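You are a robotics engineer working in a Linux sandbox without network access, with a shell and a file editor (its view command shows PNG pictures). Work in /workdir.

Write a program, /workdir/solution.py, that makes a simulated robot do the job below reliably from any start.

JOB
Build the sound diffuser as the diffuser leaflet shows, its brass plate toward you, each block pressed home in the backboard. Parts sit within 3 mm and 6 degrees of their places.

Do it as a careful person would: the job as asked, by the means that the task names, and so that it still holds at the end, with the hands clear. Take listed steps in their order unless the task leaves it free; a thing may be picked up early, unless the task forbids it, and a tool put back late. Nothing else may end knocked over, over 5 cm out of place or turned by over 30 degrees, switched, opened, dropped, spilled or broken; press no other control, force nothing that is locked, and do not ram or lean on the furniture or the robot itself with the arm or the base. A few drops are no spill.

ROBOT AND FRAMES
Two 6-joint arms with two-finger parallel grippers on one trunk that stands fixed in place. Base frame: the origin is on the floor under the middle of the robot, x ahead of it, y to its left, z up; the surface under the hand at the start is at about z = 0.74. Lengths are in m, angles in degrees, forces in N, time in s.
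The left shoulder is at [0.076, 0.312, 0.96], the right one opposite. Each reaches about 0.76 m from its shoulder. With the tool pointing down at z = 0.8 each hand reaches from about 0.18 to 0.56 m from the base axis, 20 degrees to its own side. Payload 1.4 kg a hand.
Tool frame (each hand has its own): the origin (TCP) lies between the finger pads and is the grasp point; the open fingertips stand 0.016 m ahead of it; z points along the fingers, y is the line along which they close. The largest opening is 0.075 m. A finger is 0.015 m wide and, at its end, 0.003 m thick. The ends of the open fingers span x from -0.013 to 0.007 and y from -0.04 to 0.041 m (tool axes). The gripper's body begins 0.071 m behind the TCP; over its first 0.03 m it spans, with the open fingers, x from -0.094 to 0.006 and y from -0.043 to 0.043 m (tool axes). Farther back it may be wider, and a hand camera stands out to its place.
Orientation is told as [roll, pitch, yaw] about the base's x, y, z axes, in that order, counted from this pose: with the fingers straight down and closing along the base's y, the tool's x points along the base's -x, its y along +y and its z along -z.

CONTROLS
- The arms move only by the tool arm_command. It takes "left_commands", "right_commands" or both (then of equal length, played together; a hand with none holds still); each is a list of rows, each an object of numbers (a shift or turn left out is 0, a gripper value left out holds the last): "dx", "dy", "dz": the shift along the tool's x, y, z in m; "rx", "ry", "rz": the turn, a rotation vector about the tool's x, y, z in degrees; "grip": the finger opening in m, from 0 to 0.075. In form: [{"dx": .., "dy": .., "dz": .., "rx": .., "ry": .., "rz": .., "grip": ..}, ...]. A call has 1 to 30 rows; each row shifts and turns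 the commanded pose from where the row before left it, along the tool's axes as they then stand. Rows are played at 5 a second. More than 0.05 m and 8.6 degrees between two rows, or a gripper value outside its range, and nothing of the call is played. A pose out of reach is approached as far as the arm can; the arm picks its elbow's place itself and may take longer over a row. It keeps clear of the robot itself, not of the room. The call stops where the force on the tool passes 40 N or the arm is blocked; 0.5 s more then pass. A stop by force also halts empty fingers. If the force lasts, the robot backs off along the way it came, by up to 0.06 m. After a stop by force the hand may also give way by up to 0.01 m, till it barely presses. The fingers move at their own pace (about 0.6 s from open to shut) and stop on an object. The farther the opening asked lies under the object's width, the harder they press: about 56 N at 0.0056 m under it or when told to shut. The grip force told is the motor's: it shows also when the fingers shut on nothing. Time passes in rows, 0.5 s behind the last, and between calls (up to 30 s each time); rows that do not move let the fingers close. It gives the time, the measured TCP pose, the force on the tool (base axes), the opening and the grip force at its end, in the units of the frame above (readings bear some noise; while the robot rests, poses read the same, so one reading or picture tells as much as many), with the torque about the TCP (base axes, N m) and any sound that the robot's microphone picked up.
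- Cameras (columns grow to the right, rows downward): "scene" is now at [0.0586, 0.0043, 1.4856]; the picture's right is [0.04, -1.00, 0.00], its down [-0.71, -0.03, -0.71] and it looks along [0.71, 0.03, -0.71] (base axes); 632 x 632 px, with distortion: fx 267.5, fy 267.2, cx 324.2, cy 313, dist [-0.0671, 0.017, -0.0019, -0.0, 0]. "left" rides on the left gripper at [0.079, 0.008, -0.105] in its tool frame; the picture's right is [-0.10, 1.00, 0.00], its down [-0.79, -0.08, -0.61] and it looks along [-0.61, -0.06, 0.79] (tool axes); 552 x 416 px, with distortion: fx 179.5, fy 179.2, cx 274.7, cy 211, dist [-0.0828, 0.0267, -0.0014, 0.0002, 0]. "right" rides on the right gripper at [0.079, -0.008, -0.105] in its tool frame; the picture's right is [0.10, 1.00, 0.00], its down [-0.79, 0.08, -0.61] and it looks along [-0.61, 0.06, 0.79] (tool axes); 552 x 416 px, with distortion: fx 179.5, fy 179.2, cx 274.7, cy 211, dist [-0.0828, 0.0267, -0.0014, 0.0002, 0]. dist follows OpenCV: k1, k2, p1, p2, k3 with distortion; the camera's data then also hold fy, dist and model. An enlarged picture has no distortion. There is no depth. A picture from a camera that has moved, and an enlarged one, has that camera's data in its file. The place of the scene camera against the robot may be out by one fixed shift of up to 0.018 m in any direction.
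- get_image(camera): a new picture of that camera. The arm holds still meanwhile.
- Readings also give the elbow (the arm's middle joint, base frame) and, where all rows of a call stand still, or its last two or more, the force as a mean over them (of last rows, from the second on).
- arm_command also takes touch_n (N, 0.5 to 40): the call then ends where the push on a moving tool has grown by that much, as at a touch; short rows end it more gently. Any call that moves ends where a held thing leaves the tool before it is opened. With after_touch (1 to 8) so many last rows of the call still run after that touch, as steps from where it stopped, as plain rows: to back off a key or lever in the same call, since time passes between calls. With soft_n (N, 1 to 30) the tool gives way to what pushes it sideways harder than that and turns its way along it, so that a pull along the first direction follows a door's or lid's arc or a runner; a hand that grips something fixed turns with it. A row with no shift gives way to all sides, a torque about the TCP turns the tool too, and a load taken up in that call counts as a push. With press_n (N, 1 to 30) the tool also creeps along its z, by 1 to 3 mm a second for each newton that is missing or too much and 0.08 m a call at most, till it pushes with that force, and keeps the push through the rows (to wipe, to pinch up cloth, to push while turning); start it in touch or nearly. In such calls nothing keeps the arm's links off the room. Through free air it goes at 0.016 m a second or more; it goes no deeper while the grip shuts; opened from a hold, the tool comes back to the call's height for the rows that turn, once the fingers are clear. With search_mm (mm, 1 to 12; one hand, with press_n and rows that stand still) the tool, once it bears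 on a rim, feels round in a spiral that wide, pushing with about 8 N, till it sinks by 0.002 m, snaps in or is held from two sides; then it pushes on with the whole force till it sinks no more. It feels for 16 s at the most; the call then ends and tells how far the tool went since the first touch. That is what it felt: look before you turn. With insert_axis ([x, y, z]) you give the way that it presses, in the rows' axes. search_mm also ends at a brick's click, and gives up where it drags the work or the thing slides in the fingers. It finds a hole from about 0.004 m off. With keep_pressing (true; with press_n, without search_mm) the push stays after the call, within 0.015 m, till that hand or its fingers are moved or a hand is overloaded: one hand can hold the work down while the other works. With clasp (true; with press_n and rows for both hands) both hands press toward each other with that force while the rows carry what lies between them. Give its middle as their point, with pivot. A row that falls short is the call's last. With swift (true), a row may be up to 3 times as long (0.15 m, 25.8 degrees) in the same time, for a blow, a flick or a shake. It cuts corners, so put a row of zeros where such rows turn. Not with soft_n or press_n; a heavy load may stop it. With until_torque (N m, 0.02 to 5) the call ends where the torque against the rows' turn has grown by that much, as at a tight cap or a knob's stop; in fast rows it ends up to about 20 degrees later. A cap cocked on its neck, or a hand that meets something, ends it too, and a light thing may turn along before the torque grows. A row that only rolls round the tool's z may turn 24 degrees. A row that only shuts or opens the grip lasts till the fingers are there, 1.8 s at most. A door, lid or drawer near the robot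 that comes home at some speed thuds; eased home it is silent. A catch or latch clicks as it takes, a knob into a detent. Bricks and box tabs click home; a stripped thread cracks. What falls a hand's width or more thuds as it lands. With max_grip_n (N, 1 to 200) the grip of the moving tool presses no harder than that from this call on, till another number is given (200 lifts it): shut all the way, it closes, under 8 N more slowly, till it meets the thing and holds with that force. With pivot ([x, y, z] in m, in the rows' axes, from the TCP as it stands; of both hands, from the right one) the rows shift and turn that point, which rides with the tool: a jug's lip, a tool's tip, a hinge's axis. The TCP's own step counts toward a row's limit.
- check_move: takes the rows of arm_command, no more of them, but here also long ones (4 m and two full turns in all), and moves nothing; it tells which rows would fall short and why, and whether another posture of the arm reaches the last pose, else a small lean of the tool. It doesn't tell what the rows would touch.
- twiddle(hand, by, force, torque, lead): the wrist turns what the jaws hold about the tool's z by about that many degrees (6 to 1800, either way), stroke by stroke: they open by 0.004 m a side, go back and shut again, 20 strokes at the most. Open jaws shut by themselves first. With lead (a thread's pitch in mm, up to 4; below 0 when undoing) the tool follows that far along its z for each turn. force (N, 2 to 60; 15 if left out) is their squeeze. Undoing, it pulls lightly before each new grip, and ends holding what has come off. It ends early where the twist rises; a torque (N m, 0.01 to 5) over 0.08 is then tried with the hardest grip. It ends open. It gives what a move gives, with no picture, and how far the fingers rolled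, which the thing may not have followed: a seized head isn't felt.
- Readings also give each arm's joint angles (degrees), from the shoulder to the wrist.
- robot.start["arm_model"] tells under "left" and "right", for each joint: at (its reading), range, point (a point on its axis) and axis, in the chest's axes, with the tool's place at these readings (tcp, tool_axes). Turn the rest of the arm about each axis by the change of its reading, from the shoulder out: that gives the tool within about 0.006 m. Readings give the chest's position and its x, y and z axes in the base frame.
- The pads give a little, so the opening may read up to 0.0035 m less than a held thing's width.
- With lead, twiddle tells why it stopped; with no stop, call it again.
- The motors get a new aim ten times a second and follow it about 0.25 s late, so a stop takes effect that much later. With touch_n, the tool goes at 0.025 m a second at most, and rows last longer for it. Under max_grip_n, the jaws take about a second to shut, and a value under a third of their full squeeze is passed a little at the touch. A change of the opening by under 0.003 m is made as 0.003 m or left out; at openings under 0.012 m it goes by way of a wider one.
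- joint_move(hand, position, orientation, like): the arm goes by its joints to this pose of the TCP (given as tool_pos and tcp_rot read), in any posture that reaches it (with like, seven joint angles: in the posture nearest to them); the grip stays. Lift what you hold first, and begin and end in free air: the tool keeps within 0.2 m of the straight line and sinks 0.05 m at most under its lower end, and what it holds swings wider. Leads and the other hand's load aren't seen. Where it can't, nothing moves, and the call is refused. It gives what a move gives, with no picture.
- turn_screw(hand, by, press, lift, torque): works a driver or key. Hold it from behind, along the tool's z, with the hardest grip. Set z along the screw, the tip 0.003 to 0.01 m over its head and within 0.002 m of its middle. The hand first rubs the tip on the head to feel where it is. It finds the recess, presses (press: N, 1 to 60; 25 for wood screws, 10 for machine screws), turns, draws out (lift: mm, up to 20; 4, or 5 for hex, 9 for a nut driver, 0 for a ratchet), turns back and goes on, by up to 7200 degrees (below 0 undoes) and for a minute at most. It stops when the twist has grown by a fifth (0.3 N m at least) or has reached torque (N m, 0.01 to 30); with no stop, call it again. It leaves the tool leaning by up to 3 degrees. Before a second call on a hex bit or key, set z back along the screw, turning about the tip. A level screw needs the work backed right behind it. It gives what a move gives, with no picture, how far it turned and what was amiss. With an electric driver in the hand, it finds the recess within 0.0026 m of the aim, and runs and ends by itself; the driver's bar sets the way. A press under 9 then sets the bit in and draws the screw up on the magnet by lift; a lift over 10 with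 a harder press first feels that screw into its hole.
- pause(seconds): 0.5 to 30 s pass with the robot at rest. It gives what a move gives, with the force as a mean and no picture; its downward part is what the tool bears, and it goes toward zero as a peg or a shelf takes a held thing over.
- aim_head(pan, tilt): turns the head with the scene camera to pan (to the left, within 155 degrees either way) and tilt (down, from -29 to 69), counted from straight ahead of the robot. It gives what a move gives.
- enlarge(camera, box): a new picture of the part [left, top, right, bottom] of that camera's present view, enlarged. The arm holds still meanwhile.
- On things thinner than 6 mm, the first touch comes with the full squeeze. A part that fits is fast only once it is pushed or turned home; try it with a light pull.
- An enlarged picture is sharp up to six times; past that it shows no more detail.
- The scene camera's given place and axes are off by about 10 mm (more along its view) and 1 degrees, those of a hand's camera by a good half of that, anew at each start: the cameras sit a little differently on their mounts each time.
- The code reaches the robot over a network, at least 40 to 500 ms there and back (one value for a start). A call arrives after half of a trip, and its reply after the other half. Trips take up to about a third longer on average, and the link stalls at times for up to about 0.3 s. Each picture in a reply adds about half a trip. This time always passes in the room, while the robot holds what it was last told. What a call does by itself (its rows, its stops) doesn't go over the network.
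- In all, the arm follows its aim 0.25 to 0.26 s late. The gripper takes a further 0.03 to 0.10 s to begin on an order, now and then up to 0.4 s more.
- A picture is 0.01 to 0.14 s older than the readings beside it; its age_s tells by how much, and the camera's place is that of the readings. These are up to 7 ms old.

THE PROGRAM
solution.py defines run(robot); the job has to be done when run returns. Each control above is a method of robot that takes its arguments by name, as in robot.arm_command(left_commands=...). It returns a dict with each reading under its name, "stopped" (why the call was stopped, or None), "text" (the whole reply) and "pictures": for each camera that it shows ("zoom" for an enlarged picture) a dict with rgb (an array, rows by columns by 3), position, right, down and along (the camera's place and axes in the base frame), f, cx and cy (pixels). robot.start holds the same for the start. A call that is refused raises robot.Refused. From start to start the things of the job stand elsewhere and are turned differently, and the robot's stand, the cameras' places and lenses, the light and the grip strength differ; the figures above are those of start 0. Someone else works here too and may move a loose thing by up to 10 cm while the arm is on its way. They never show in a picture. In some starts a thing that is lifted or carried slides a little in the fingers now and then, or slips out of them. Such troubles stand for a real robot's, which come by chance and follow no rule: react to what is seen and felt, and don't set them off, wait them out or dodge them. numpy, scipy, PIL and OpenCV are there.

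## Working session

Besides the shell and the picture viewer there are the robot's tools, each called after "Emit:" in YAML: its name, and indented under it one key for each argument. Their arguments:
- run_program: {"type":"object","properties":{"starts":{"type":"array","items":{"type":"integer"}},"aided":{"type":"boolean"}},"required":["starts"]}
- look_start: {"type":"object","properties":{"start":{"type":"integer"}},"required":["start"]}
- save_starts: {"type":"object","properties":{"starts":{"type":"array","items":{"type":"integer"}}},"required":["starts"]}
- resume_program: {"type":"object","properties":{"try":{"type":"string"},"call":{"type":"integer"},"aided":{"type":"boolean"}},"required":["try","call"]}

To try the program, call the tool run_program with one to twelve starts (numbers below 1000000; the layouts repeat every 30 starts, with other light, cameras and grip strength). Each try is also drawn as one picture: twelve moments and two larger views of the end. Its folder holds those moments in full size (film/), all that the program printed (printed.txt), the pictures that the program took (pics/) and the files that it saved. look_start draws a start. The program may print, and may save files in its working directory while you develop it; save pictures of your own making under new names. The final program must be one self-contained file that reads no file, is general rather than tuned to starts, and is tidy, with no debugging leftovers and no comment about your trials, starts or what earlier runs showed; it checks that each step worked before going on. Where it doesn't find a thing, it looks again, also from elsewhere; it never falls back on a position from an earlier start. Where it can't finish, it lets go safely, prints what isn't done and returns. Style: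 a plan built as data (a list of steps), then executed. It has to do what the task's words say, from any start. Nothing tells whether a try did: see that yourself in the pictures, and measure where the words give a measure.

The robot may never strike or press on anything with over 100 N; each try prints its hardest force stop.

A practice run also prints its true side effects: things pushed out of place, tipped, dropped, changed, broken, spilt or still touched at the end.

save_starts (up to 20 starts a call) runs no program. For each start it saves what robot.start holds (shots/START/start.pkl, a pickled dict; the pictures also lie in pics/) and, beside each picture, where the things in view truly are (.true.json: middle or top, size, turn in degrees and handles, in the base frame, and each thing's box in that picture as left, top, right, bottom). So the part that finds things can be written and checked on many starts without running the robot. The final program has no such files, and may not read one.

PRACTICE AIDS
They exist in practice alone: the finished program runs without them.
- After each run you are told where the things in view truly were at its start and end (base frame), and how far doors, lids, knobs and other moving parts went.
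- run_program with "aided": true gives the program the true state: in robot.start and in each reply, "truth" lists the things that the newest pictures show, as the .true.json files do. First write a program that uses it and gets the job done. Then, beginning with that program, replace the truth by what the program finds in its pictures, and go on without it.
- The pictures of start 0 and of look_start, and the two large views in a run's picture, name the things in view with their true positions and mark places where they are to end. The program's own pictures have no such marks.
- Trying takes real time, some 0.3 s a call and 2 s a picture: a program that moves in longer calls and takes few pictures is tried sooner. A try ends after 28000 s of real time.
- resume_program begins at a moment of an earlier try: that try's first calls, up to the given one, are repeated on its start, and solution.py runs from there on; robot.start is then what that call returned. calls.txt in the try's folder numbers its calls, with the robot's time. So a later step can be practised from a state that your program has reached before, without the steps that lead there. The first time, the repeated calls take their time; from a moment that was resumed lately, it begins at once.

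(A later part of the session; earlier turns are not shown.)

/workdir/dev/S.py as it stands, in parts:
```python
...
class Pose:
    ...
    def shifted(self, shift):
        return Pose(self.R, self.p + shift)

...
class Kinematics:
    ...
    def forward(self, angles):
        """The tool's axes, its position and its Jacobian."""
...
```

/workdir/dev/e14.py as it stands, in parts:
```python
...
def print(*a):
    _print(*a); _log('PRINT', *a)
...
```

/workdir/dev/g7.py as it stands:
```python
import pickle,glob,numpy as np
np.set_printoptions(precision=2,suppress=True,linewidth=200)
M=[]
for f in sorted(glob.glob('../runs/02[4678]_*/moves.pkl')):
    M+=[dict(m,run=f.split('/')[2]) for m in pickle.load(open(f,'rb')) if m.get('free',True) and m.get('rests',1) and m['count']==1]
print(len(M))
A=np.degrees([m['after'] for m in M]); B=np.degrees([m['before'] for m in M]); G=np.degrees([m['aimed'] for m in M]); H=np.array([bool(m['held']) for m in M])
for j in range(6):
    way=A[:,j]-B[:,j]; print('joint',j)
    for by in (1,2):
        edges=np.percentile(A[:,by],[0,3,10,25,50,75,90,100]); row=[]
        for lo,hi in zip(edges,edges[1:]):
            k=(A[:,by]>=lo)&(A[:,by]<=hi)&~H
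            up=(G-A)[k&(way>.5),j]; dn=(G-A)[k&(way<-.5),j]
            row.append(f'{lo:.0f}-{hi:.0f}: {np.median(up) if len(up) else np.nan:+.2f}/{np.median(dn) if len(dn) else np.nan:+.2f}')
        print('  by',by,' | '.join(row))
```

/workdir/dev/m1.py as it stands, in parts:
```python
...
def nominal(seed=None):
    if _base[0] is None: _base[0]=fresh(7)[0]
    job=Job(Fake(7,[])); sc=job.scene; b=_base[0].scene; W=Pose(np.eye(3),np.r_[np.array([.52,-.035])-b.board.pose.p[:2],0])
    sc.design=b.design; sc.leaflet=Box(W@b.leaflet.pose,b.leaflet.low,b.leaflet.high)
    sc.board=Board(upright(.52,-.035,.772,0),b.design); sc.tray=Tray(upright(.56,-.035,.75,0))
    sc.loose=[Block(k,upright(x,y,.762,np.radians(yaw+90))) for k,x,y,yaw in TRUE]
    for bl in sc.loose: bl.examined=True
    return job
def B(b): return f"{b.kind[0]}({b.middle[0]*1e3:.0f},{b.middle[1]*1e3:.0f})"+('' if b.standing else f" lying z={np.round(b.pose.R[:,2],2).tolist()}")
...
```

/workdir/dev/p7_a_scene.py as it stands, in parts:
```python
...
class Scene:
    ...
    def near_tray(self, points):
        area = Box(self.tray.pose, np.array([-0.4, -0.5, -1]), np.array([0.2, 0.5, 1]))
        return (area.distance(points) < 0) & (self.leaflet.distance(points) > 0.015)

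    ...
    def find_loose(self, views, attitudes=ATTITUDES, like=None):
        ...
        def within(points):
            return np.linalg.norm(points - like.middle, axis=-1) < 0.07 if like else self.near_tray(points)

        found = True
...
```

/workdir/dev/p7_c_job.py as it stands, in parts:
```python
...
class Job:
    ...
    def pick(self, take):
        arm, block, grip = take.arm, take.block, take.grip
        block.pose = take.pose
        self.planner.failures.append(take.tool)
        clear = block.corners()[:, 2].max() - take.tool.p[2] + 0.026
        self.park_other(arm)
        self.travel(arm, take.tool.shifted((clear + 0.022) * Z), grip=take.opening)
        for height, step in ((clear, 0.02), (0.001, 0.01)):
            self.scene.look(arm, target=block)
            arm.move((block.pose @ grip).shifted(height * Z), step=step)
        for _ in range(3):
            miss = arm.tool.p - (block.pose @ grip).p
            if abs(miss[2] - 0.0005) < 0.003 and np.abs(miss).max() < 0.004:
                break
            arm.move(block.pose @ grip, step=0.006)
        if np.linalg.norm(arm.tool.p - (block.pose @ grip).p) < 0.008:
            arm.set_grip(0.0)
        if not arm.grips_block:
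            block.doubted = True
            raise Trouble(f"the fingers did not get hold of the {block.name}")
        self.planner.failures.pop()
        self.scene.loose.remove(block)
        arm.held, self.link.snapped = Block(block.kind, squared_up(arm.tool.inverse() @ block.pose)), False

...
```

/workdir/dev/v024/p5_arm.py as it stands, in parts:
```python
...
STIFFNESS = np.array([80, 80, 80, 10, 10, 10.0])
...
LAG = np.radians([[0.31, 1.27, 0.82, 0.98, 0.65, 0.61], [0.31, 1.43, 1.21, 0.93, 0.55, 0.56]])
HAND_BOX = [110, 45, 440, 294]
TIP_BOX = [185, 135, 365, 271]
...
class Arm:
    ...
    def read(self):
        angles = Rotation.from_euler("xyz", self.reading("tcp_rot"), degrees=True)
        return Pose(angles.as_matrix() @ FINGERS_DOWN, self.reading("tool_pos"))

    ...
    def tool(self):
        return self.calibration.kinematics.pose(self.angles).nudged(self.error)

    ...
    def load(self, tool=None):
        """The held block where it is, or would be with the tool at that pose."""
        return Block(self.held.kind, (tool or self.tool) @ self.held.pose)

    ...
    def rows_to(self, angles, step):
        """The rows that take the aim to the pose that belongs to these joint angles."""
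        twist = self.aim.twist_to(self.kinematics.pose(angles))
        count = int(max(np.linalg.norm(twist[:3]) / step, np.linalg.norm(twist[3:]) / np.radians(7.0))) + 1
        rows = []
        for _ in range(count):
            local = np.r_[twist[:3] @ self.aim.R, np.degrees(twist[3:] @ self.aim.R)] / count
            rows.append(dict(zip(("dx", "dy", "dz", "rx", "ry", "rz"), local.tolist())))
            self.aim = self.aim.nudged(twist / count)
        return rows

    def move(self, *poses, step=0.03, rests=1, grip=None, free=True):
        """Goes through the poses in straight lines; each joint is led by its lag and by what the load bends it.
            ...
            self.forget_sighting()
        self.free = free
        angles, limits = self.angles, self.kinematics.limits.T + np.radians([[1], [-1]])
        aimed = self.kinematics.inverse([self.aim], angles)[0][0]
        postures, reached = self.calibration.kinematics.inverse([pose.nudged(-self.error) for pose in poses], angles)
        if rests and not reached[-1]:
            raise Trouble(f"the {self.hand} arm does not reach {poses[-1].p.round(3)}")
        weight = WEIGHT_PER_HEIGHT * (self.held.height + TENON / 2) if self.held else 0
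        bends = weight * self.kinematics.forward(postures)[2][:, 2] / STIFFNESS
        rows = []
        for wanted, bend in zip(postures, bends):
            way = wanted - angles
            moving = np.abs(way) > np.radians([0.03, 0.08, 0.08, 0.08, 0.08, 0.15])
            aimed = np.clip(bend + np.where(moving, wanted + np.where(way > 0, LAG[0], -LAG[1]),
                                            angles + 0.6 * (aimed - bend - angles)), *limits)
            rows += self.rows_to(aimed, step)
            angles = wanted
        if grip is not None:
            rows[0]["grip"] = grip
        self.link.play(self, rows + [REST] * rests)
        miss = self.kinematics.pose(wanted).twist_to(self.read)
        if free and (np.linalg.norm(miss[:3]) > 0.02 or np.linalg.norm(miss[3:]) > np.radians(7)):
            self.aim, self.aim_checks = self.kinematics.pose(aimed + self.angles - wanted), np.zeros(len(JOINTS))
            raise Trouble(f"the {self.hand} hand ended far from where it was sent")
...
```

```bash
cd /workdir/dev; cat >> g7.py <<'E'
from m1 import *
job=nominal(); arms={a.hand:a for a in job.arms}
P=np.array([arms[m['hand']].kinematics.forward(m['after'][None])[2][0,2] for m in M])  # vertical lever of each joint
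miss=np.array([m['miss'] for m in M])*1e3
for j in (1,2,3):
    way=A[:,j]-B[:,j]; r=np.abs(P[:,j]); edges=np.percentile(r,[0,3,8,15,25,50,75,90,100]); print('joint',j)
    for lo,hi in zip(edges,edges[1:]):
        k=(r>=lo)&(r<=hi); up=(G-A)[k&(way>.5),j]; dn=(G-A)[k&(way<-.5),j]
        print(f'  {lo:.2f}-{hi:.2f}: {np.median(up):+.2f} ({len(up)}) {np.median(dn):+.2f} ({len(dn)}) half-sum {(np.median(up)-np.median(dn))/2:.2f}  rms miss {np.sqrt((miss[k]**2).sum(1).mean()):.1f}')
E
python3 g7.py | tail -27
```

```text
1578
joint 0
  by 1 -25--7: +0.44/-0.23 | -7-18: +0.31/-0.33 | 18-31: +0.28/-0.29 | 31-43: +0.27/-0.18 | 43-50: +0.27/-0.33 | 50-55: +0.25/-0.19 | 55-72: +0.28/-0.35
  by 2 34-49: +0.02/-0.38 | 49-57: +0.31/-0.09 | 57-63: +0.16/-0.19 | 63-72: +0.28/-0.25 | 72-101: +0.28/-0.29 | 101-122: +0.36/-0.30 | 122-168: +0.33/-0.30
joint 1
  by 1 -25--7: +0.77/-0.73 | -7-18: +0.99/-1.06 | 18-31: +1.10/-1.31 | 31-43: +1.20/-1.40 | 43-50: +1.30/-1.06 | 50-55: +1.36/-1.42 | 55-72: +1.33/-1.16
  by 2 34-49: +1.33/-1.24 | 49-57: +1.48/-0.78 | 57-63: +1.27/-0.91 | 63-72: +1.37/-1.29 | 72-101: +1.24/-1.41 | 101-122: +1.13/-0.81 | 122-168: +0.96/-1.10
joint 2
  by 1 -25--7: +0.88/-1.20 | -7-18: +0.71/-1.18 | 18-31: +0.67/-0.78 | 31-43: +0.72/-1.12 | 43-50: +0.68/-1.53 | 50-55: +0.70/-0.85 | 55-72: +0.60/-0.73
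  by 2 34-49: +0.51/-1.64 | 49-57: +1.04/-1.11 | 57-63: +0.71/-1.50 | 63-72: +0.63/-1.08 | 72-101: +0.72/-1.07 | 101-122: +0.73/-1.20 | 122-168: +0.69/-0.76
joint 3
  by 1 -25--7: +1.33/-1.17 | -7-18: +1.18/-1.14 | 18-31: +0.65/-1.02 | 31-43: +0.89/-1.01 | 43-50: +1.04/-0.96 | 50-55: +0.98/-0.89 | 55-72: +0.78/-0.84
  by 2 34-49: +1.27/-0.98 | 49-57: +1.04/-0.90 | 57-63: +0.53/-0.98 | 63-72: +1.04/-0.91 | 72-101: +0.87/-0.96 | 101-122: +1.26/-1.06 | 122-168: +0.60/-1.11
joint 4
  by 1 -25--7: +0.86/-0.60 | -7-18: +0.78/-0.66 | 18-31: +0.67/-0.49 | 31-43: +0.70/-0.63 | 43-50: +0.75/-0.61 | 50-55: +0.74/-0.56 | 55-72: +0.67/-0.58
  by 2 34-49: +1.15/-0.74 | 49-57: +1.00/-0.81 | 57-63: +0.86/-0.68 | 63-72: +0.54/-0.49 | 72-101: +0.67/-0.61 | 101-122: +0.77/-0.59 | 122-168: +0.75/-0.55
joint 5
  by 1 -25--7: +0.85/-0.59 | -7-18: +0.53/-0.63 | 18-31: +0.57/-0.59 | 31-43: +0.53/-0.58 | 43-50: +0.61/-0.55 | 50-55: +0.60/-0.62 | 55-72: +0.56/-0.59
  by 2 34-49: +0.55/-0.16 | 49-57: +0.69/-0.58 | 57-63: +0.56/-0.62 | 63-72: +0.56/-0.69 | 72-101: +0.55/-0.57 | 101-122: +0.76/-0.58 | 122-168: +0.53/-0.61Traceback (most recent call last):
  File "/workdir/dev/g7.py", line 22, in <module>
    way=A[:,j]-B[:,j]; r=np.abs(P[:,j]); edges=np.percentile(r,[0,3,8,15,25,50,75,90,100]); print('joint',j)
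               ~^^^^^
TypeError: 'function' object is not subscriptable
```

```bash
cd /workdir/dev; sed -i 's/^from m1 import \*/from m1 import nominal/' g7.py; python3 g7.py 2>&1 | tail -27
```

```text
joint 1
  0.23-0.27: +0.89 (15) -0.75 (33) half-sum 0.82  rms miss 4.4
  0.27-0.31: +0.96 (62) -1.10 (16) half-sum 1.03  rms miss 4.7
  0.31-0.37: +0.96 (91) -1.16 (16) half-sum 1.06  rms miss 4.0
  0.37-0.43: +1.12 (142) -1.29 (9) half-sum 1.21  rms miss 3.2
  0.43-0.51: +1.16 (223) -1.60 (37) half-sum 1.38  rms miss 2.5
  0.51-0.53: +1.28 (188) -1.81 (47) half-sum 1.54  rms miss 2.9
  0.53-0.56: +1.30 (108) -1.66 (23) half-sum 1.48  rms miss 3.2
  0.56-0.62: +1.24 (67) -1.59 (31) half-sum 1.41  rms miss 4.2
joint 2
  0.04-0.18: +0.53 (26) -0.56 (15) half-sum 0.55  rms miss 3.0
  0.18-0.24: +0.57 (58) -0.79 (18) half-sum 0.68  rms miss 4.6
  0.24-0.27: +0.70 (102) -1.57 (6) half-sum 1.14  rms miss 3.3
  0.27-0.29: +0.70 (141) -1.24 (12) half-sum 0.97  rms miss 3.0
  0.29-0.32: +0.66 (321) -1.21 (60) half-sum 0.94  rms miss 2.9
  0.32-0.34: +0.66 (299) -1.12 (75) half-sum 0.89  rms miss 3.1
  0.34-0.36: +0.58 (169) -1.19 (56) half-sum 0.88  rms miss 3.3
  0.36-0.39: +0.55 (103) -1.57 (48) half-sum 1.06  rms miss 4.0
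joint 3
  0.00-0.02: +1.20 (10) -0.77 (36) half-sum 0.98  rms miss 3.1
  0.02-0.04: +0.65 (5) -0.98 (72) half-sum 0.82  rms miss 2.6
  0.04-0.06: +0.92 (13) -1.00 (94) half-sum 0.96  rms miss 2.9
  0.06-0.07: +0.66 (20) -1.14 (132) half-sum 0.90  rms miss 2.9
  0.07-0.08: +0.60 (53) -1.12 (326) half-sum 0.86  rms miss 3.1
  0.08-0.11: +0.50 (85) -1.15 (297) half-sum 0.82  rms miss 3.1
  0.11-0.12: +0.49 (39) -1.21 (182) half-sum 0.85  rms miss 4.0
  0.12-0.19: +0.45 (19) -1.04 (124) half-sum 0.74  rms miss 4.0
```

```bash
cd /workdir/dev; python3 - <<'E'
def sub(f,a,b):
    s=open(f).read(); assert s.count(a)==1,(f,a,s.count(a)); open(f,'w').write(s.replace(a,b))
sub('p5_arm.py',"""HAND_BOX =""","""# At the shoulder and the elbow it grows with their load, by this share for each m of lever beyond the usual one.
LAG_GROWTH, USUAL_LEVERS = np.array([[0, 1.5, 2.0, 0, 0, 0], [0, 0.5, 0.33, 0, 0, 0]])
HAND_BOX =""")
sub('p5_arm.py',"""        bends = weight * self.kinematics.forward(postures)[2][:, 2] / STIFFNESS
        rows = []
        for wanted, bend in zip(postures, bends):
            way = wanted - angles
            moving = np.abs(way) > np.radians([0.03, 0.08, 0.08, 0.08, 0.08, 0.15])
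            aimed = np.clip(bend + np.where(moving, wanted + np.where(way > 0, LAG[0], -LAG[1]),
                                            angles + 0.6 * (aimed - bend - angles)), *limits)
""","""        rows = []
        for wanted, levers in zip(postures, self.kinematics.forward(postures)[2][:, 2]):
            bend = weight * levers / STIFFNESS
            lead = np.where(wanted > angles, LAG[0], -LAG[1]) * (1 + LAG_GROWTH * (np.abs(levers) - USUAL_LEVERS))
            moving = np.abs(wanted - angles) > np.radians([0.03, 0.08, 0.08, 0.08, 0.08, 0.15])
            aimed = np.clip(bend + np.where(moving, wanted + lead, angles + 0.6 * (aimed - bend - angles)), *limits)
""")
sub('p7_c_job.py',"""        for _ in range(3):
            miss = arm.tool.p - (block.pose @ grip).p
            if abs(miss[2] - 0.0005) < 0.003 and np.abs(miss).max() < 0.004:
                break
            arm.move(block.pose @ grip, step=0.006)
        if np.linalg.norm(arm.tool.p - (block.pose @ grip).p) < 0.008:
""","""        goal, miss = block.pose @ grip, np.zeros(3)
        for _ in range(3):
            before, miss = miss, arm.tool.p - goal.p
            if abs(miss[2] - 0.0005) < 0.003 and np.abs(miss).max() < 0.004:
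                break
            overshot = miss @ before < 0
            arm.move(goal.shifted(0.5 * overshot * miss), step=0.006)
        if np.linalg.norm(arm.tool.p - goal.p) < 0.008:
""")
sub('p7_a_scene.py',"np.array([0.2, 0.5, 1])","np.array([0.15, 0.5, 1])")
sub('p7_a_scene.py',"""            return np.linalg.norm(points - like.middle, axis=-1) < 0.07 if like else self.near_tray(points)
""","""            return self.near_tray(points) & (np.linalg.norm(points - like.middle, axis=-1) < 0.07 if like else True)
""")
E
./build.sh tail.py; cd ../runs/028_start5/pics; for f in 2[5-6]*_zoom.json; do python3 -c "import json;j=json.load(open('$f'));print('$f',round(j['f']),[round(x,2) for x in j['position']])"; done | head -24; grep -n "" ../calls.txt | sed -n 238,248p | cut -c1-100
```

```text
251_zoom.json 281 [0.43, -0.03, 0.93]
253_zoom.json 281 [0.43, -0.03, 0.92]
257_zoom.json 281 [0.43, -0.03, 0.92]
259_zoom.json 281 [0.42, -0.03, 0.9]
261_zoom.json 281 [0.42, -0.03, 0.89]
267_zoom.json 281 [0.4, 0.22, 0.94]
269_zoom.json 281 [0.4, 0.22, 0.92]
238:238 459.9 s arm_command
239:239 460.2 s enlarge
240:240 460.8 s enlarge
241:241 461.3 s enlarge
242:242 465.3 s enlarge
243:243 465.8 s enlarge
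244:244 472.5 s arm_command
245:245 472.8 s enlarge
246:246 477.4 s arm_command
247:247 477.7 s enlarge
248:248 481.6 s arm_command
```

```bash
cd /workdir; ls; ls dev; wc -l dev/p*.py; cat dev/build.sh
```

```text
dev
log.txt
pics
runs
shots
solution.py
start0
S.py
a1.py
a2.py
a3.py
a4.py
a5.py
build.sh
cand0.pkl
cand1.pkl
data.py
dd.py
e1.py
e10.py
e11.py
e12.py
e12x.py
e13.py
e14.py
e2.py
e3.py
e4.py
e5.py
e6.py
e7.py
e8.py
e9.py
explib.py
explib2.py
f1.py
f2.py
f2_0.txt
f2_1.txt
f3.py
found0.pkl
found1.pkl
g1.py
g2.py
g3.py
g4.py
g5.py
g6.py
g7.py
h1.py
k1.py
k2.py
k3.py
kin.py
m1.py
m10.py
m2.py
m3.py
m4.py
m5.py
m6.py
m7.py
m8.py
m9.py
mont.py
o1.txt
o2.txt
old
p1_base.py
p2_fit.py
p3_hand_vision.py
p4_survey.py
p5_arm.py
p6_plan.py
p7_a_scene.py
p7_b_planner.py
p7_c_job.py
r1.py
r2.py
r3.py
r4.py
replay.py
res.pkl
show.sh
t1.py
t10.py
t11.py
t12.py
t13.py
t2.py
t3.py
t4.py
t5.py
t6.py
t7.py
t8.py
t9.py
tail.py
v021
v024
viz.py
x1.py
x1b.py
x2.py
  243 dev/p1_base.py
  217 dev/p2_fit.py
  106 dev/p3_hand_vision.py
  264 dev/p4_survey.py
  256 dev/p5_arm.py
  154 dev/p6_plan.py
  216 dev/p7_a_scene.py
  233 dev/p7_b_planner.py
  315 dev/p7_c_job.py
 2004 total
#!/bin/sh
cd /workdir/dev
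cat p1_base.py p2_fit.py p3_hand_vision.py p4_survey.py p5_*.py p6_*.py p7_*.py > S.py 2>/dev/null
cat S.py $1 > ../solution.py
```

```bash
cd /workdir/dev; cat p1_base.py p2_fit.py
```

```text
"""Builds the sound diffuser that the leaflet shows.

The head camera reads the leaflet's plan view and finds the backboard and the blocks. From these a list of steps
is made and then worked through. Each hand is steered by its own camera: the edges of the known solids are fitted
to its pictures, which tells where the fingers and the held block truly are against the block or the socket.
"""
import copy
import functools
import itertools
from collections import Counter
from dataclasses import dataclass, replace

import cv2
import numpy as np
from scipy.optimize import linear_sum_assignment
from scipy.spatial import ConvexHull
from scipy.spatial.transform import Rotation

cv2.setNumThreads(1)

# The kit. Lengths in m. The kinds are listed in the order of the leaflet's steps.
HEIGHTS = {"short": 0.025, "medium": 0.050, "tall": 0.075, "extra tall": 0.100}
SIDE = 0.040
WEIGHT_PER_HEIGHT = 9.5
TENON, TENON_SIDE = 0.012, 0.028
SOCKET = 0.0290
BEVEL = 0.0003
PITCH = 0.042
ROWS, COLUMNS = 3, 5
BOARD = np.array([0.154, 0.238, 0.021])
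PLATE = (-0.0762, -0.0668, 0.035)
TRAY = np.array([0.274, 0.762, 0.010])
RIM = 0.009
FLOOR_Z = 0.750
TABLE_Z = 0.740
OVER_ALL = FLOOR_Z + TENON + max(HEIGHTS.values()) + 0.035

X, Y, Z = np.eye(3)
FINGERS_DOWN = np.diag([-1.0, 1.0, -1.0])


class Trouble(Exception):
    """A step did not work out; the message says how."""


# ---------------------------------------------------------------- geometry

def turn(vector):
    return Rotation.from_rotvec(vector).as_matrix()


def turn_vector(matrix):
    return Rotation.from_matrix(matrix).as_rotvec()


def unit(vector):
    return vector / np.linalg.norm(vector)


@dataclass
class Pose:
    R: np.ndarray
    p: np.ndarray

    def __matmul__(self, other):
        return Pose(self.R @ other.R, self.R @ other.p + self.p)

    def inverse(self):
        return Pose(self.R.T, -self.R.T @ self.p)

    def apply(self, points):
        return np.asarray(points) @ self.R.T + self.p

    def shifted(self, shift):
        return Pose(self.R, self.p + shift)

    def nudged(self, twist):
        """Shifted by twist[:3] and turned about its own origin by twist[3:], both in the outer axes."""
        return Pose(turn(twist[3:]) @ self.R, self.p + twist[:3])

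    def twist_to(self, other):
        return np.r_[other.p - self.p, turn_vector(other.R @ self.R.T)]

    @property
    def yaw(self):
        return float(np.arctan2(-self.R[0, 1], self.R[1, 1]))


IDENTITY = Pose(np.eye(3), np.zeros(3))


def upright(x, y, z, yaw):
    return Pose(turn(yaw * Z), np.array([x, y, z], float))


def is_flat(R):
    """Whether a box with these axes has a face level."""
    return np.abs(R[..., 2, :]).max(axis=-1) > 0.9995


def box_corners(low, high):
    return np.array(list(itertools.product(*zip(low, high))), float)


def hull_planes(points):
    """Rows [n, d] such that n . x + d <= 0 inside the convex hull of the points."""
    return np.unique(np.round(ConvexHull(points).equations, 7), axis=0)


def placed_planes(planes, pose):
    normals = planes[:, :3] @ pose.R.T
    return np.c_[normals, planes[:, 3] - normals @ pose.p]


def box_edges(low, high):
    """Each edge as its two ends, the normals of its two faces and the way to its darker side (if known)."""
    edges = []
    for axis in range(3):
        u, v = (axis + 1) % 3, (axis + 2) % 3
        for su, sv in itertools.product((-1, 1), repeat=2):
            a, b = np.array(low, float), np.array(high, float)
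            a[u] = b[u] = high[u] if su > 0 else low[u]
            a[v] = b[v] = high[v] if sv > 0 else low[v]
            edges.append([a, b, su * np.eye(3)[u], sv * np.eye(3)[v], np.zeros(3)])
    return edges


def cell_offset(cell):
    """Rows count from the back and columns from the left, as in the leaflet's view from above."""
    row, column = cell
    return np.array([((ROWS - 1) / 2 - row) * PITCH, ((COLUMNS - 1) / 2 - column) * PITCH, 0.0])


def block_extent(kind):
    """The low and high corners of a block's body as its bevelled edges show."""
    return np.array([[-SIDE / 2, -SIDE / 2, 0], [SIDE / 2, SIDE / 2, HEIGHTS[kind]]]) + [[BEVEL], [-BEVEL]]


@dataclass
class Box:
    pose: Pose
    low: np.ndarray
    high: np.ndarray

    def planes(self):
        return placed_planes(np.r_[np.c_[np.eye(3), -self.high], np.c_[-np.eye(3), self.low]], self.pose)

    def distance(self, points):
        """How far each point is from the box; negative inside it."""
        local = (points - self.pose.p) @ self.pose.R
        beyond = np.maximum(self.low - local, local - self.high)
        return np.linalg.norm(np.maximum(beyond, 0), axis=-1) + np.minimum(beyond.max(axis=-1), 0)

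    def corners(self):
        return self.pose.apply(box_corners(self.low, self.high))


class Block:
    """A block. Its pose is that of its shoulder's middle, where the tenon begins; z runs up the block."""

    def __init__(self, kind, pose):
        self.kind, self.pose, self.height = kind, pose, HEIGHTS[kind]
        self.name = f"{kind} block"
        self.doubted = self.examined = self.put_down = False

    def boxes(self):
        half = TENON_SIDE / 2
        return [Box(self.pose, *block_extent(self.kind)),
                Box(self.pose, np.array([-half, -half, -TENON]), np.array([half, half, 0]))]

    def visible_edges(self):
        return np.concatenate([box_edges(box.low, box.high) for box in self.boxes()[:1 if self.standing else 2]])

    def corners(self):
        return np.vstack([box.corners() for box in self.boxes()])

    def turned_over(self):
        """The same body with the tenon at its other end."""
        return Block(self.kind, self.pose @ Pose(turn(np.pi * X), self.height * Z))

    @property
    def middle(self):
        return self.pose.apply(self.height / 2 * Z)

    @property
    def standing(self):
        return self.pose.R[2, 2] > 0.99


class Board:
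    """The backboard and the blocks seated in it. Its pose is that of its top's middle; the plate is toward -x."""

    def __init__(self, pose, cells):
        self.pose, self.cells, self.seated = pose, list(cells), {}
        self.name, self.doubted = "backboard", False
        self.low, self.high = BOARD * [-0.5, -0.5, -1], BOARD * [0.5, 0.5, 0]

    def seat(self, cell):
        return self.pose @ Pose(np.eye(3), cell_offset(cell))

    def blocks(self):
        return [Block(kind, self.seat(cell)) for cell, kind in self.seated.items()]

    def bears(self, block):
        """Whether some part of the block is over the backboard."""
        points = self.pose.inverse().apply(block_points(block))
        return np.all(np.abs(points[:, :2]) < self.high[:2], axis=1).any()

    def boxes(self):
        return [Box(self.pose, self.low, self.high)] + [block.boxes()[0] for block in self.blocks()]

    def visible_edges(self):
        edges = box_edges(self.low, self.high)
        near, far, half = PLATE
        for x, darker in ((near, -X), (far, X)):
            edges.append([np.array([x, -half, 0]), np.array([x, half, 0]), Z, Z, darker])
        for side in (-1, 1):
            edges.append([np.array([near, side * half, 0]), np.array([far, side * half, 0]), Z, Z, side * Y])
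        for cell in self.cells:
            middle = cell_offset(cell)
            if cell in self.seated:
                edges += box_edges(*(middle + block_extent(self.seated[cell])))
                continue
            for out, along in ((X, Y), (-X, Y), (Y, X), (-Y, X)):
                rim = middle + out * SOCKET / 2
                edges.append([rim - along * SOCKET / 2, rim + along * SOCKET / 2, -out, -out, -Z - out])
        return np.array(edges)


class Tray:
    """The tray with a rim at either end. Its pose is that of its floor's middle."""

    def __init__(self, pose):
        self.pose = pose

    def boxes(self):
        x, y, z = TRAY * [0.5, 0.5, 1]
        return [Box(self.pose, np.array(low), np.array(high)) for low, high in (
            ([-x, -y, -z], [x, y, 0]), ([-x, y, -z], [x, y + RIM, RIM]), ([-x, -y - RIM, -z], [x, -y, RIM]))]

    def visible_edges(self):
        return np.concatenate([box_edges(box.low, box.high) for box in self.boxes()])


# ---------------------------------------------------------------- fitting solids to pictures

def sample(image, pixels):
    """The image's values at the pixels, an array of shape (n, m, 2)."""
    pixels = np.asarray(pixels, np.float32)
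    return cv2.remap(image, pixels[..., 0], pixels[..., 1], cv2.INTER_LINEAR, borderMode=cv2.BORDER_CONSTANT)


def camera_pose(picture):
    axes = np.c_[picture["right"], picture["down"], picture["along"]]
    return Pose(Rotation.from_matrix(axes).as_matrix(), np.array(picture["position"], float))


class View:
    """An enlarged (undistorted) picture. The camera rides on the rig, whose pose a fit may correct."""

    def __init__(self, picture, rig, mount, spacing=9.0):
        self.rgb = np.asarray(picture["rgb"], np.float32)
        self.f, self.centre = picture["f"], np.array([picture["cx"], picture["cy"]])
        self.size = np.array(self.rgb.shape[1::-1])
        self.rig, self.mount, self.spacing = rig, mount, spacing
        smooth = cv2.GaussianBlur(self.rgb, (0, 0), 1.0)
        level = 8 * (cv2.GaussianBlur(self.rgb.mean(axis=2), (0, 0), 6.0) + 20)[..., None]
        self.gx = cv2.Sobel(smooth, cv2.CV_32F, 1, 0) / level
        self.gy = cv2.Sobel(smooth, cv2.CV_32F, 0, 1) / level
        self.maps = {}

    @property
    def camera(self):
        return self.rig @ self.mount

    def project(self, points, camera=None):
        camera = camera or self.camera
        local = (points - camera.p) @ camera.R
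        return self.centre + self.f * local[..., :2] / np.maximum(local[..., 2:], 1e-3)

    def ground_point(self, pixels, heights):
        """Where the lines of sight through the pixels come down to the heights."""
        rays = (pixels - self.centre) / self.f @ self.camera.R.T[:2] + self.camera.R[:, 2]
        return self.camera.p + rays * ((heights - self.camera.p[2]) / np.minimum(rays[..., 2], -0.01))[..., None]

    def holds(self, pixels, margin=3):
        return np.all((pixels > margin) & (pixels < self.size - 1 - margin), axis=-1)

    def colours(self, points):
        return sample(self.rgb, self.project(points).reshape(-1, points.shape[-2], 2)).reshape(points.shape)

    def edge_maps(self, blur):
        """How strongly edges of each of eight directions stand out near each pixel."""
        if blur not in self.maps:
            layers = []
            for angle in np.arange(8) * np.pi / 8:
                across = cv2.GaussianBlur(self.gx * np.float32(np.cos(angle)) + self.gy * np.float32(np.sin(angle)),
                                          (0, 0), 1.0)
                along = self.gy * np.float32(np.cos(angle)) - self.gx * np.float32(np.sin(angle))
                power = np.linalg.norm(across, axis=2) - 1.5 * np.linalg.norm(along, axis=2)
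                layers.append(cv2.GaussianBlur(edge_strength(power), (0, 0), blur))
            self.maps[blur] = np.array(layers)
        return self.maps[blur]

    def edge_support(self, pixels, normals, blur):
        """Mean edge strength under each set of model pixels."""
        bins = np.round(np.arctan2(normals[..., 1], normals[..., 0]) * 8 / np.pi).astype(int) % 8
        spots = np.clip(np.round(pixels), 0, self.size - 1).astype(int)
        return (self.edge_maps(blur)[bins, spots[..., 1], spots[..., 0]] * self.holds(pixels, 0)).mean(axis=-1)


def edge_strength(gradient):
    square = np.maximum(gradient, 0) ** 2
    return square / (square + 0.045 ** 2)


def hidden(eye, points, solids):
    """Which points lie behind or inside any of the convex solids, seen from the eye."""
    rays = points - eye
    reach = 1 - 0.0015 / np.linalg.norm(rays, axis=1)
    result = np.zeros(len(points), bool)
    for planes in solids:
        rate = rays @ planes[:, :3].T
        cross = -(planes[:, :3] @ eye + planes[:, 3]) / np.where(np.abs(rate) < 1e-9, 1e-9, rate)
        enter = np.where(rate < -1e-9, cross, 0).max(axis=1)
        leave = np.where(rate >= -1e-9, cross, np.inf).min(axis=1)
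        result |= (enter < leave - 1e-4) & (enter < reach)
    return result


def edge_points(view, body, solids):
    """Points on the body's edges that the camera sees: rows of (point, direction, darker side), in its own axes."""
    edges = body.visible_edges()
    camera = view.camera
    sight = body.pose.inverse().apply(camera.p) - (edges[:, 0] + edges[:, 1]) / 2
    sight /= np.linalg.norm(sight, axis=1, keepdims=True)
    facing = np.maximum((sight * edges[:, 2]).sum(axis=1), (sight * edges[:, 3]).sum(axis=1))
    edges = edges[facing > 0.04]
    ends = view.project(body.pose.apply(edges[:, :2]))
    counts = np.clip(np.linalg.norm(ends[:, 1] - ends[:, 0], axis=1) / view.spacing, 1, 40).astype(int)
    edges = np.repeat(edges, counts, axis=0)
    share = np.concatenate([(np.arange(n) + 0.75) / (n + 0.5) for n in counts] + [[]])[:, None]
    span = edges[:, 1] - edges[:, 0]
    points = np.stack([edges[:, 0] + share * span, span / np.linalg.norm(span, axis=1, keepdims=True),
                       edges[:, 4]], axis=1)
    world = body.pose.apply(points[:, 0])
    keep = view.holds(view.project(world)) & ((world - camera.p) @ camera.R[:, 2] > 0.02)
    return points[keep][~hidden(camera.p, world[keep], solids)]


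def projected_edges(view, pose, points):
    """World points, pixels, unit normals in the picture, and the sign of the brightness step along each normal."""
    world = pose.apply(points[:, 0])
    pixels = view.project(world)
    along = view.project(world + 1e-4 * points[:, 1] @ pose.R.T) - pixels
    normals = along[:, ::-1] * [-1, 1] / (np.linalg.norm(along, axis=1, keepdims=True) + 1e-12)
    darker = view.project(world + 1e-4 * points[:, 2] @ pose.R.T) - pixels
    return world, pixels, normals, -np.sign(np.round((darker * normals).sum(axis=1), 6))


def find_edges(view, pixels, normals, signs, width):
    """For each model pixel: how far along its normal the picture's edge lies, and how sure that is (0 to 1)."""
    reach = int(2.5 * width) + 2
    steps = np.arange(-reach, reach + 1.0)
    gradient = 0
    for aside in (-3, 0, 3):
        spots = (pixels + aside * normals[:, ::-1] * [1, -1])[:, None] + steps[:, None] * normals[:, None]
        gradient = gradient + (sample(view.gx, spots) * normals[:, :1, None]
                               + sample(view.gy, spots) * normals[:, 1:, None]) / 3
    power = np.linalg.norm(gradient, axis=2) * (gradient.sum(axis=2) * signs[:, None] >= 0)
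    before, here, after = power[:, :-2], power[:, 1:-1], power[:, 2:]
    offsets = steps[1:-1] + np.clip(0.5 * (after - before) / np.maximum(2 * here - before - after, 1e-9), -1, 1)
    weights = ((here > before) & (here >= after)) * edge_strength(here) * np.exp(-0.5 * (offsets / width) ** 2)
    sharpened = weights ** 2
    return (sharpened * offsets).sum(axis=1) / (sharpened.sum(axis=1) + 1e-12), weights.max(axis=1)


def spread(shift, lift, lean, yaw):
    """Prior spreads of a twist: sideways and upward (m), leaning and about the vertical (degrees)."""
    return np.diag(np.r_[shift, shift, lift, np.radians([lean, lean, yaw])])


FIXED = np.zeros((6, 6))


def fit(view, rig_freedom, movers, solids, widths):
    """Moves the rig and the bodies so that their edges fall on those of the picture.

    movers lists (body, freedom). A freedom is a matrix whose columns are the twists of one standard deviation;
    solids() gives all that hides edges. Returns for each body the count of points seen and their support (0 to 1).
    """
    count = 6 * (1 + len(movers))
    state = np.zeros(count)
    rig, starts = view.rig, [body.pose for body, _ in movers]
    for index, width in enumerate(widths):
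        if index % 3 == 0:
            hiding = solids()
            points = [edge_points(view, body, hiding) for body, _ in movers]
            owner = np.repeat(np.arange(len(movers)), [len(some) for some in points])
        if len(owner) == 0:
            return [(0, 0.0)] * len(movers)
        parts = [projected_edges(view, body.pose, some) for (body, _), some in zip(movers, points)]
        world, pixels, normals, signs = (np.concatenate(column) for column in zip(*parts))
        offsets, weights = find_edges(view, pixels, normals, signs, width)
        camera = view.camera
        depth = (world - camera.p) @ camera.R[:, 2]
        slope = np.c_[view.f * normals, -((pixels - view.centre) * normals).sum(axis=1)] / depth[:, None]
        slope = slope @ camera.R.T
        jacobian = np.zeros((len(owner), count))
        jacobian[:, :6] = -np.c_[slope, np.cross(world - view.rig.p, slope)] @ rig_freedom
        for k, (body, freedom) in enumerate(movers):
            own = owner == k
            jacobian[own, 6 * k + 6:6 * k + 12] = np.c_[slope[own], np.cross(world[own] - body.pose.p,
                                                                               slope[own])] @ freedom
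        weighted = jacobian.T * weights / max(width, 1.5) ** 2
        state += np.linalg.solve(weighted @ jacobian + np.eye(count), weighted @ offsets - state)
        view.rig = rig.nudged(rig_freedom @ state[:6])
        for k, (body, freedom) in enumerate(movers):
            body.pose = starts[k].nudged(freedom @ state[6 * k + 6:6 * k + 12])
    return [(int((owner == k).sum()), float(weights[owner == k].sum() / max((owner == k).sum(), 1)))
            for k in range(len(movers))]


def narrowing(width):
    """Search widths (pixels) from the given one down to the finest."""
    return [w for w in (14, 12, 10, 8, 8, 6, 6, 4, 4, 3, 3, 2, 2, 2, 1.5, 1.5, 1.5) if w <= width]


def solids_of(bodies):
    return [box.planes() for body in bodies for box in body.boxes()]


def support_of(results):
    """The support of all the points of a fit together."""
    return sum(count * support for count, support in results) / max(sum(count for count, _ in results), 1)


def grid(reach, step):
    """Level shifts as far as the reach along x and along y."""
    x, y = (np.arange(-int(far / step), int(far / step) + 1) * step for far in np.broadcast_to(reach, 2))
    return np.stack(np.broadcast_arrays(x[:, None], y, 0.0), axis=-1).reshape(-1, 3)


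def shift_support(view, body, solids, shifts, blur):
    """How well the picture's edges agree with the body's for each of the shifts."""
    points = edge_points(view, body, solids_of([body]) + solids)
    if len(points) == 0:
        return np.zeros(len(shifts))
    world, _, normals, _ = projected_edges(view, body.pose, points[::len(points) // 110 + 1])
    return np.concatenate([view.edge_support(view.project(world + some[:, None]), normals, blur)
                           for some in np.array_split(shifts, len(shifts) // 2000 + 1)])


def pose_search(view, body, solids, poses, shifts, blur=2.0):
    """Tries the body in each pose with each shift, and leaves it where the picture's edges agree best."""
    supports = []
    for body.pose in poses:
        supports.append(shift_support(view, body, solids, shifts, blur))
    pose, shift = np.unravel_index(np.argmax(supports), np.shape(supports))
    body.pose = poses[pose].shifted(shifts[shift])
```

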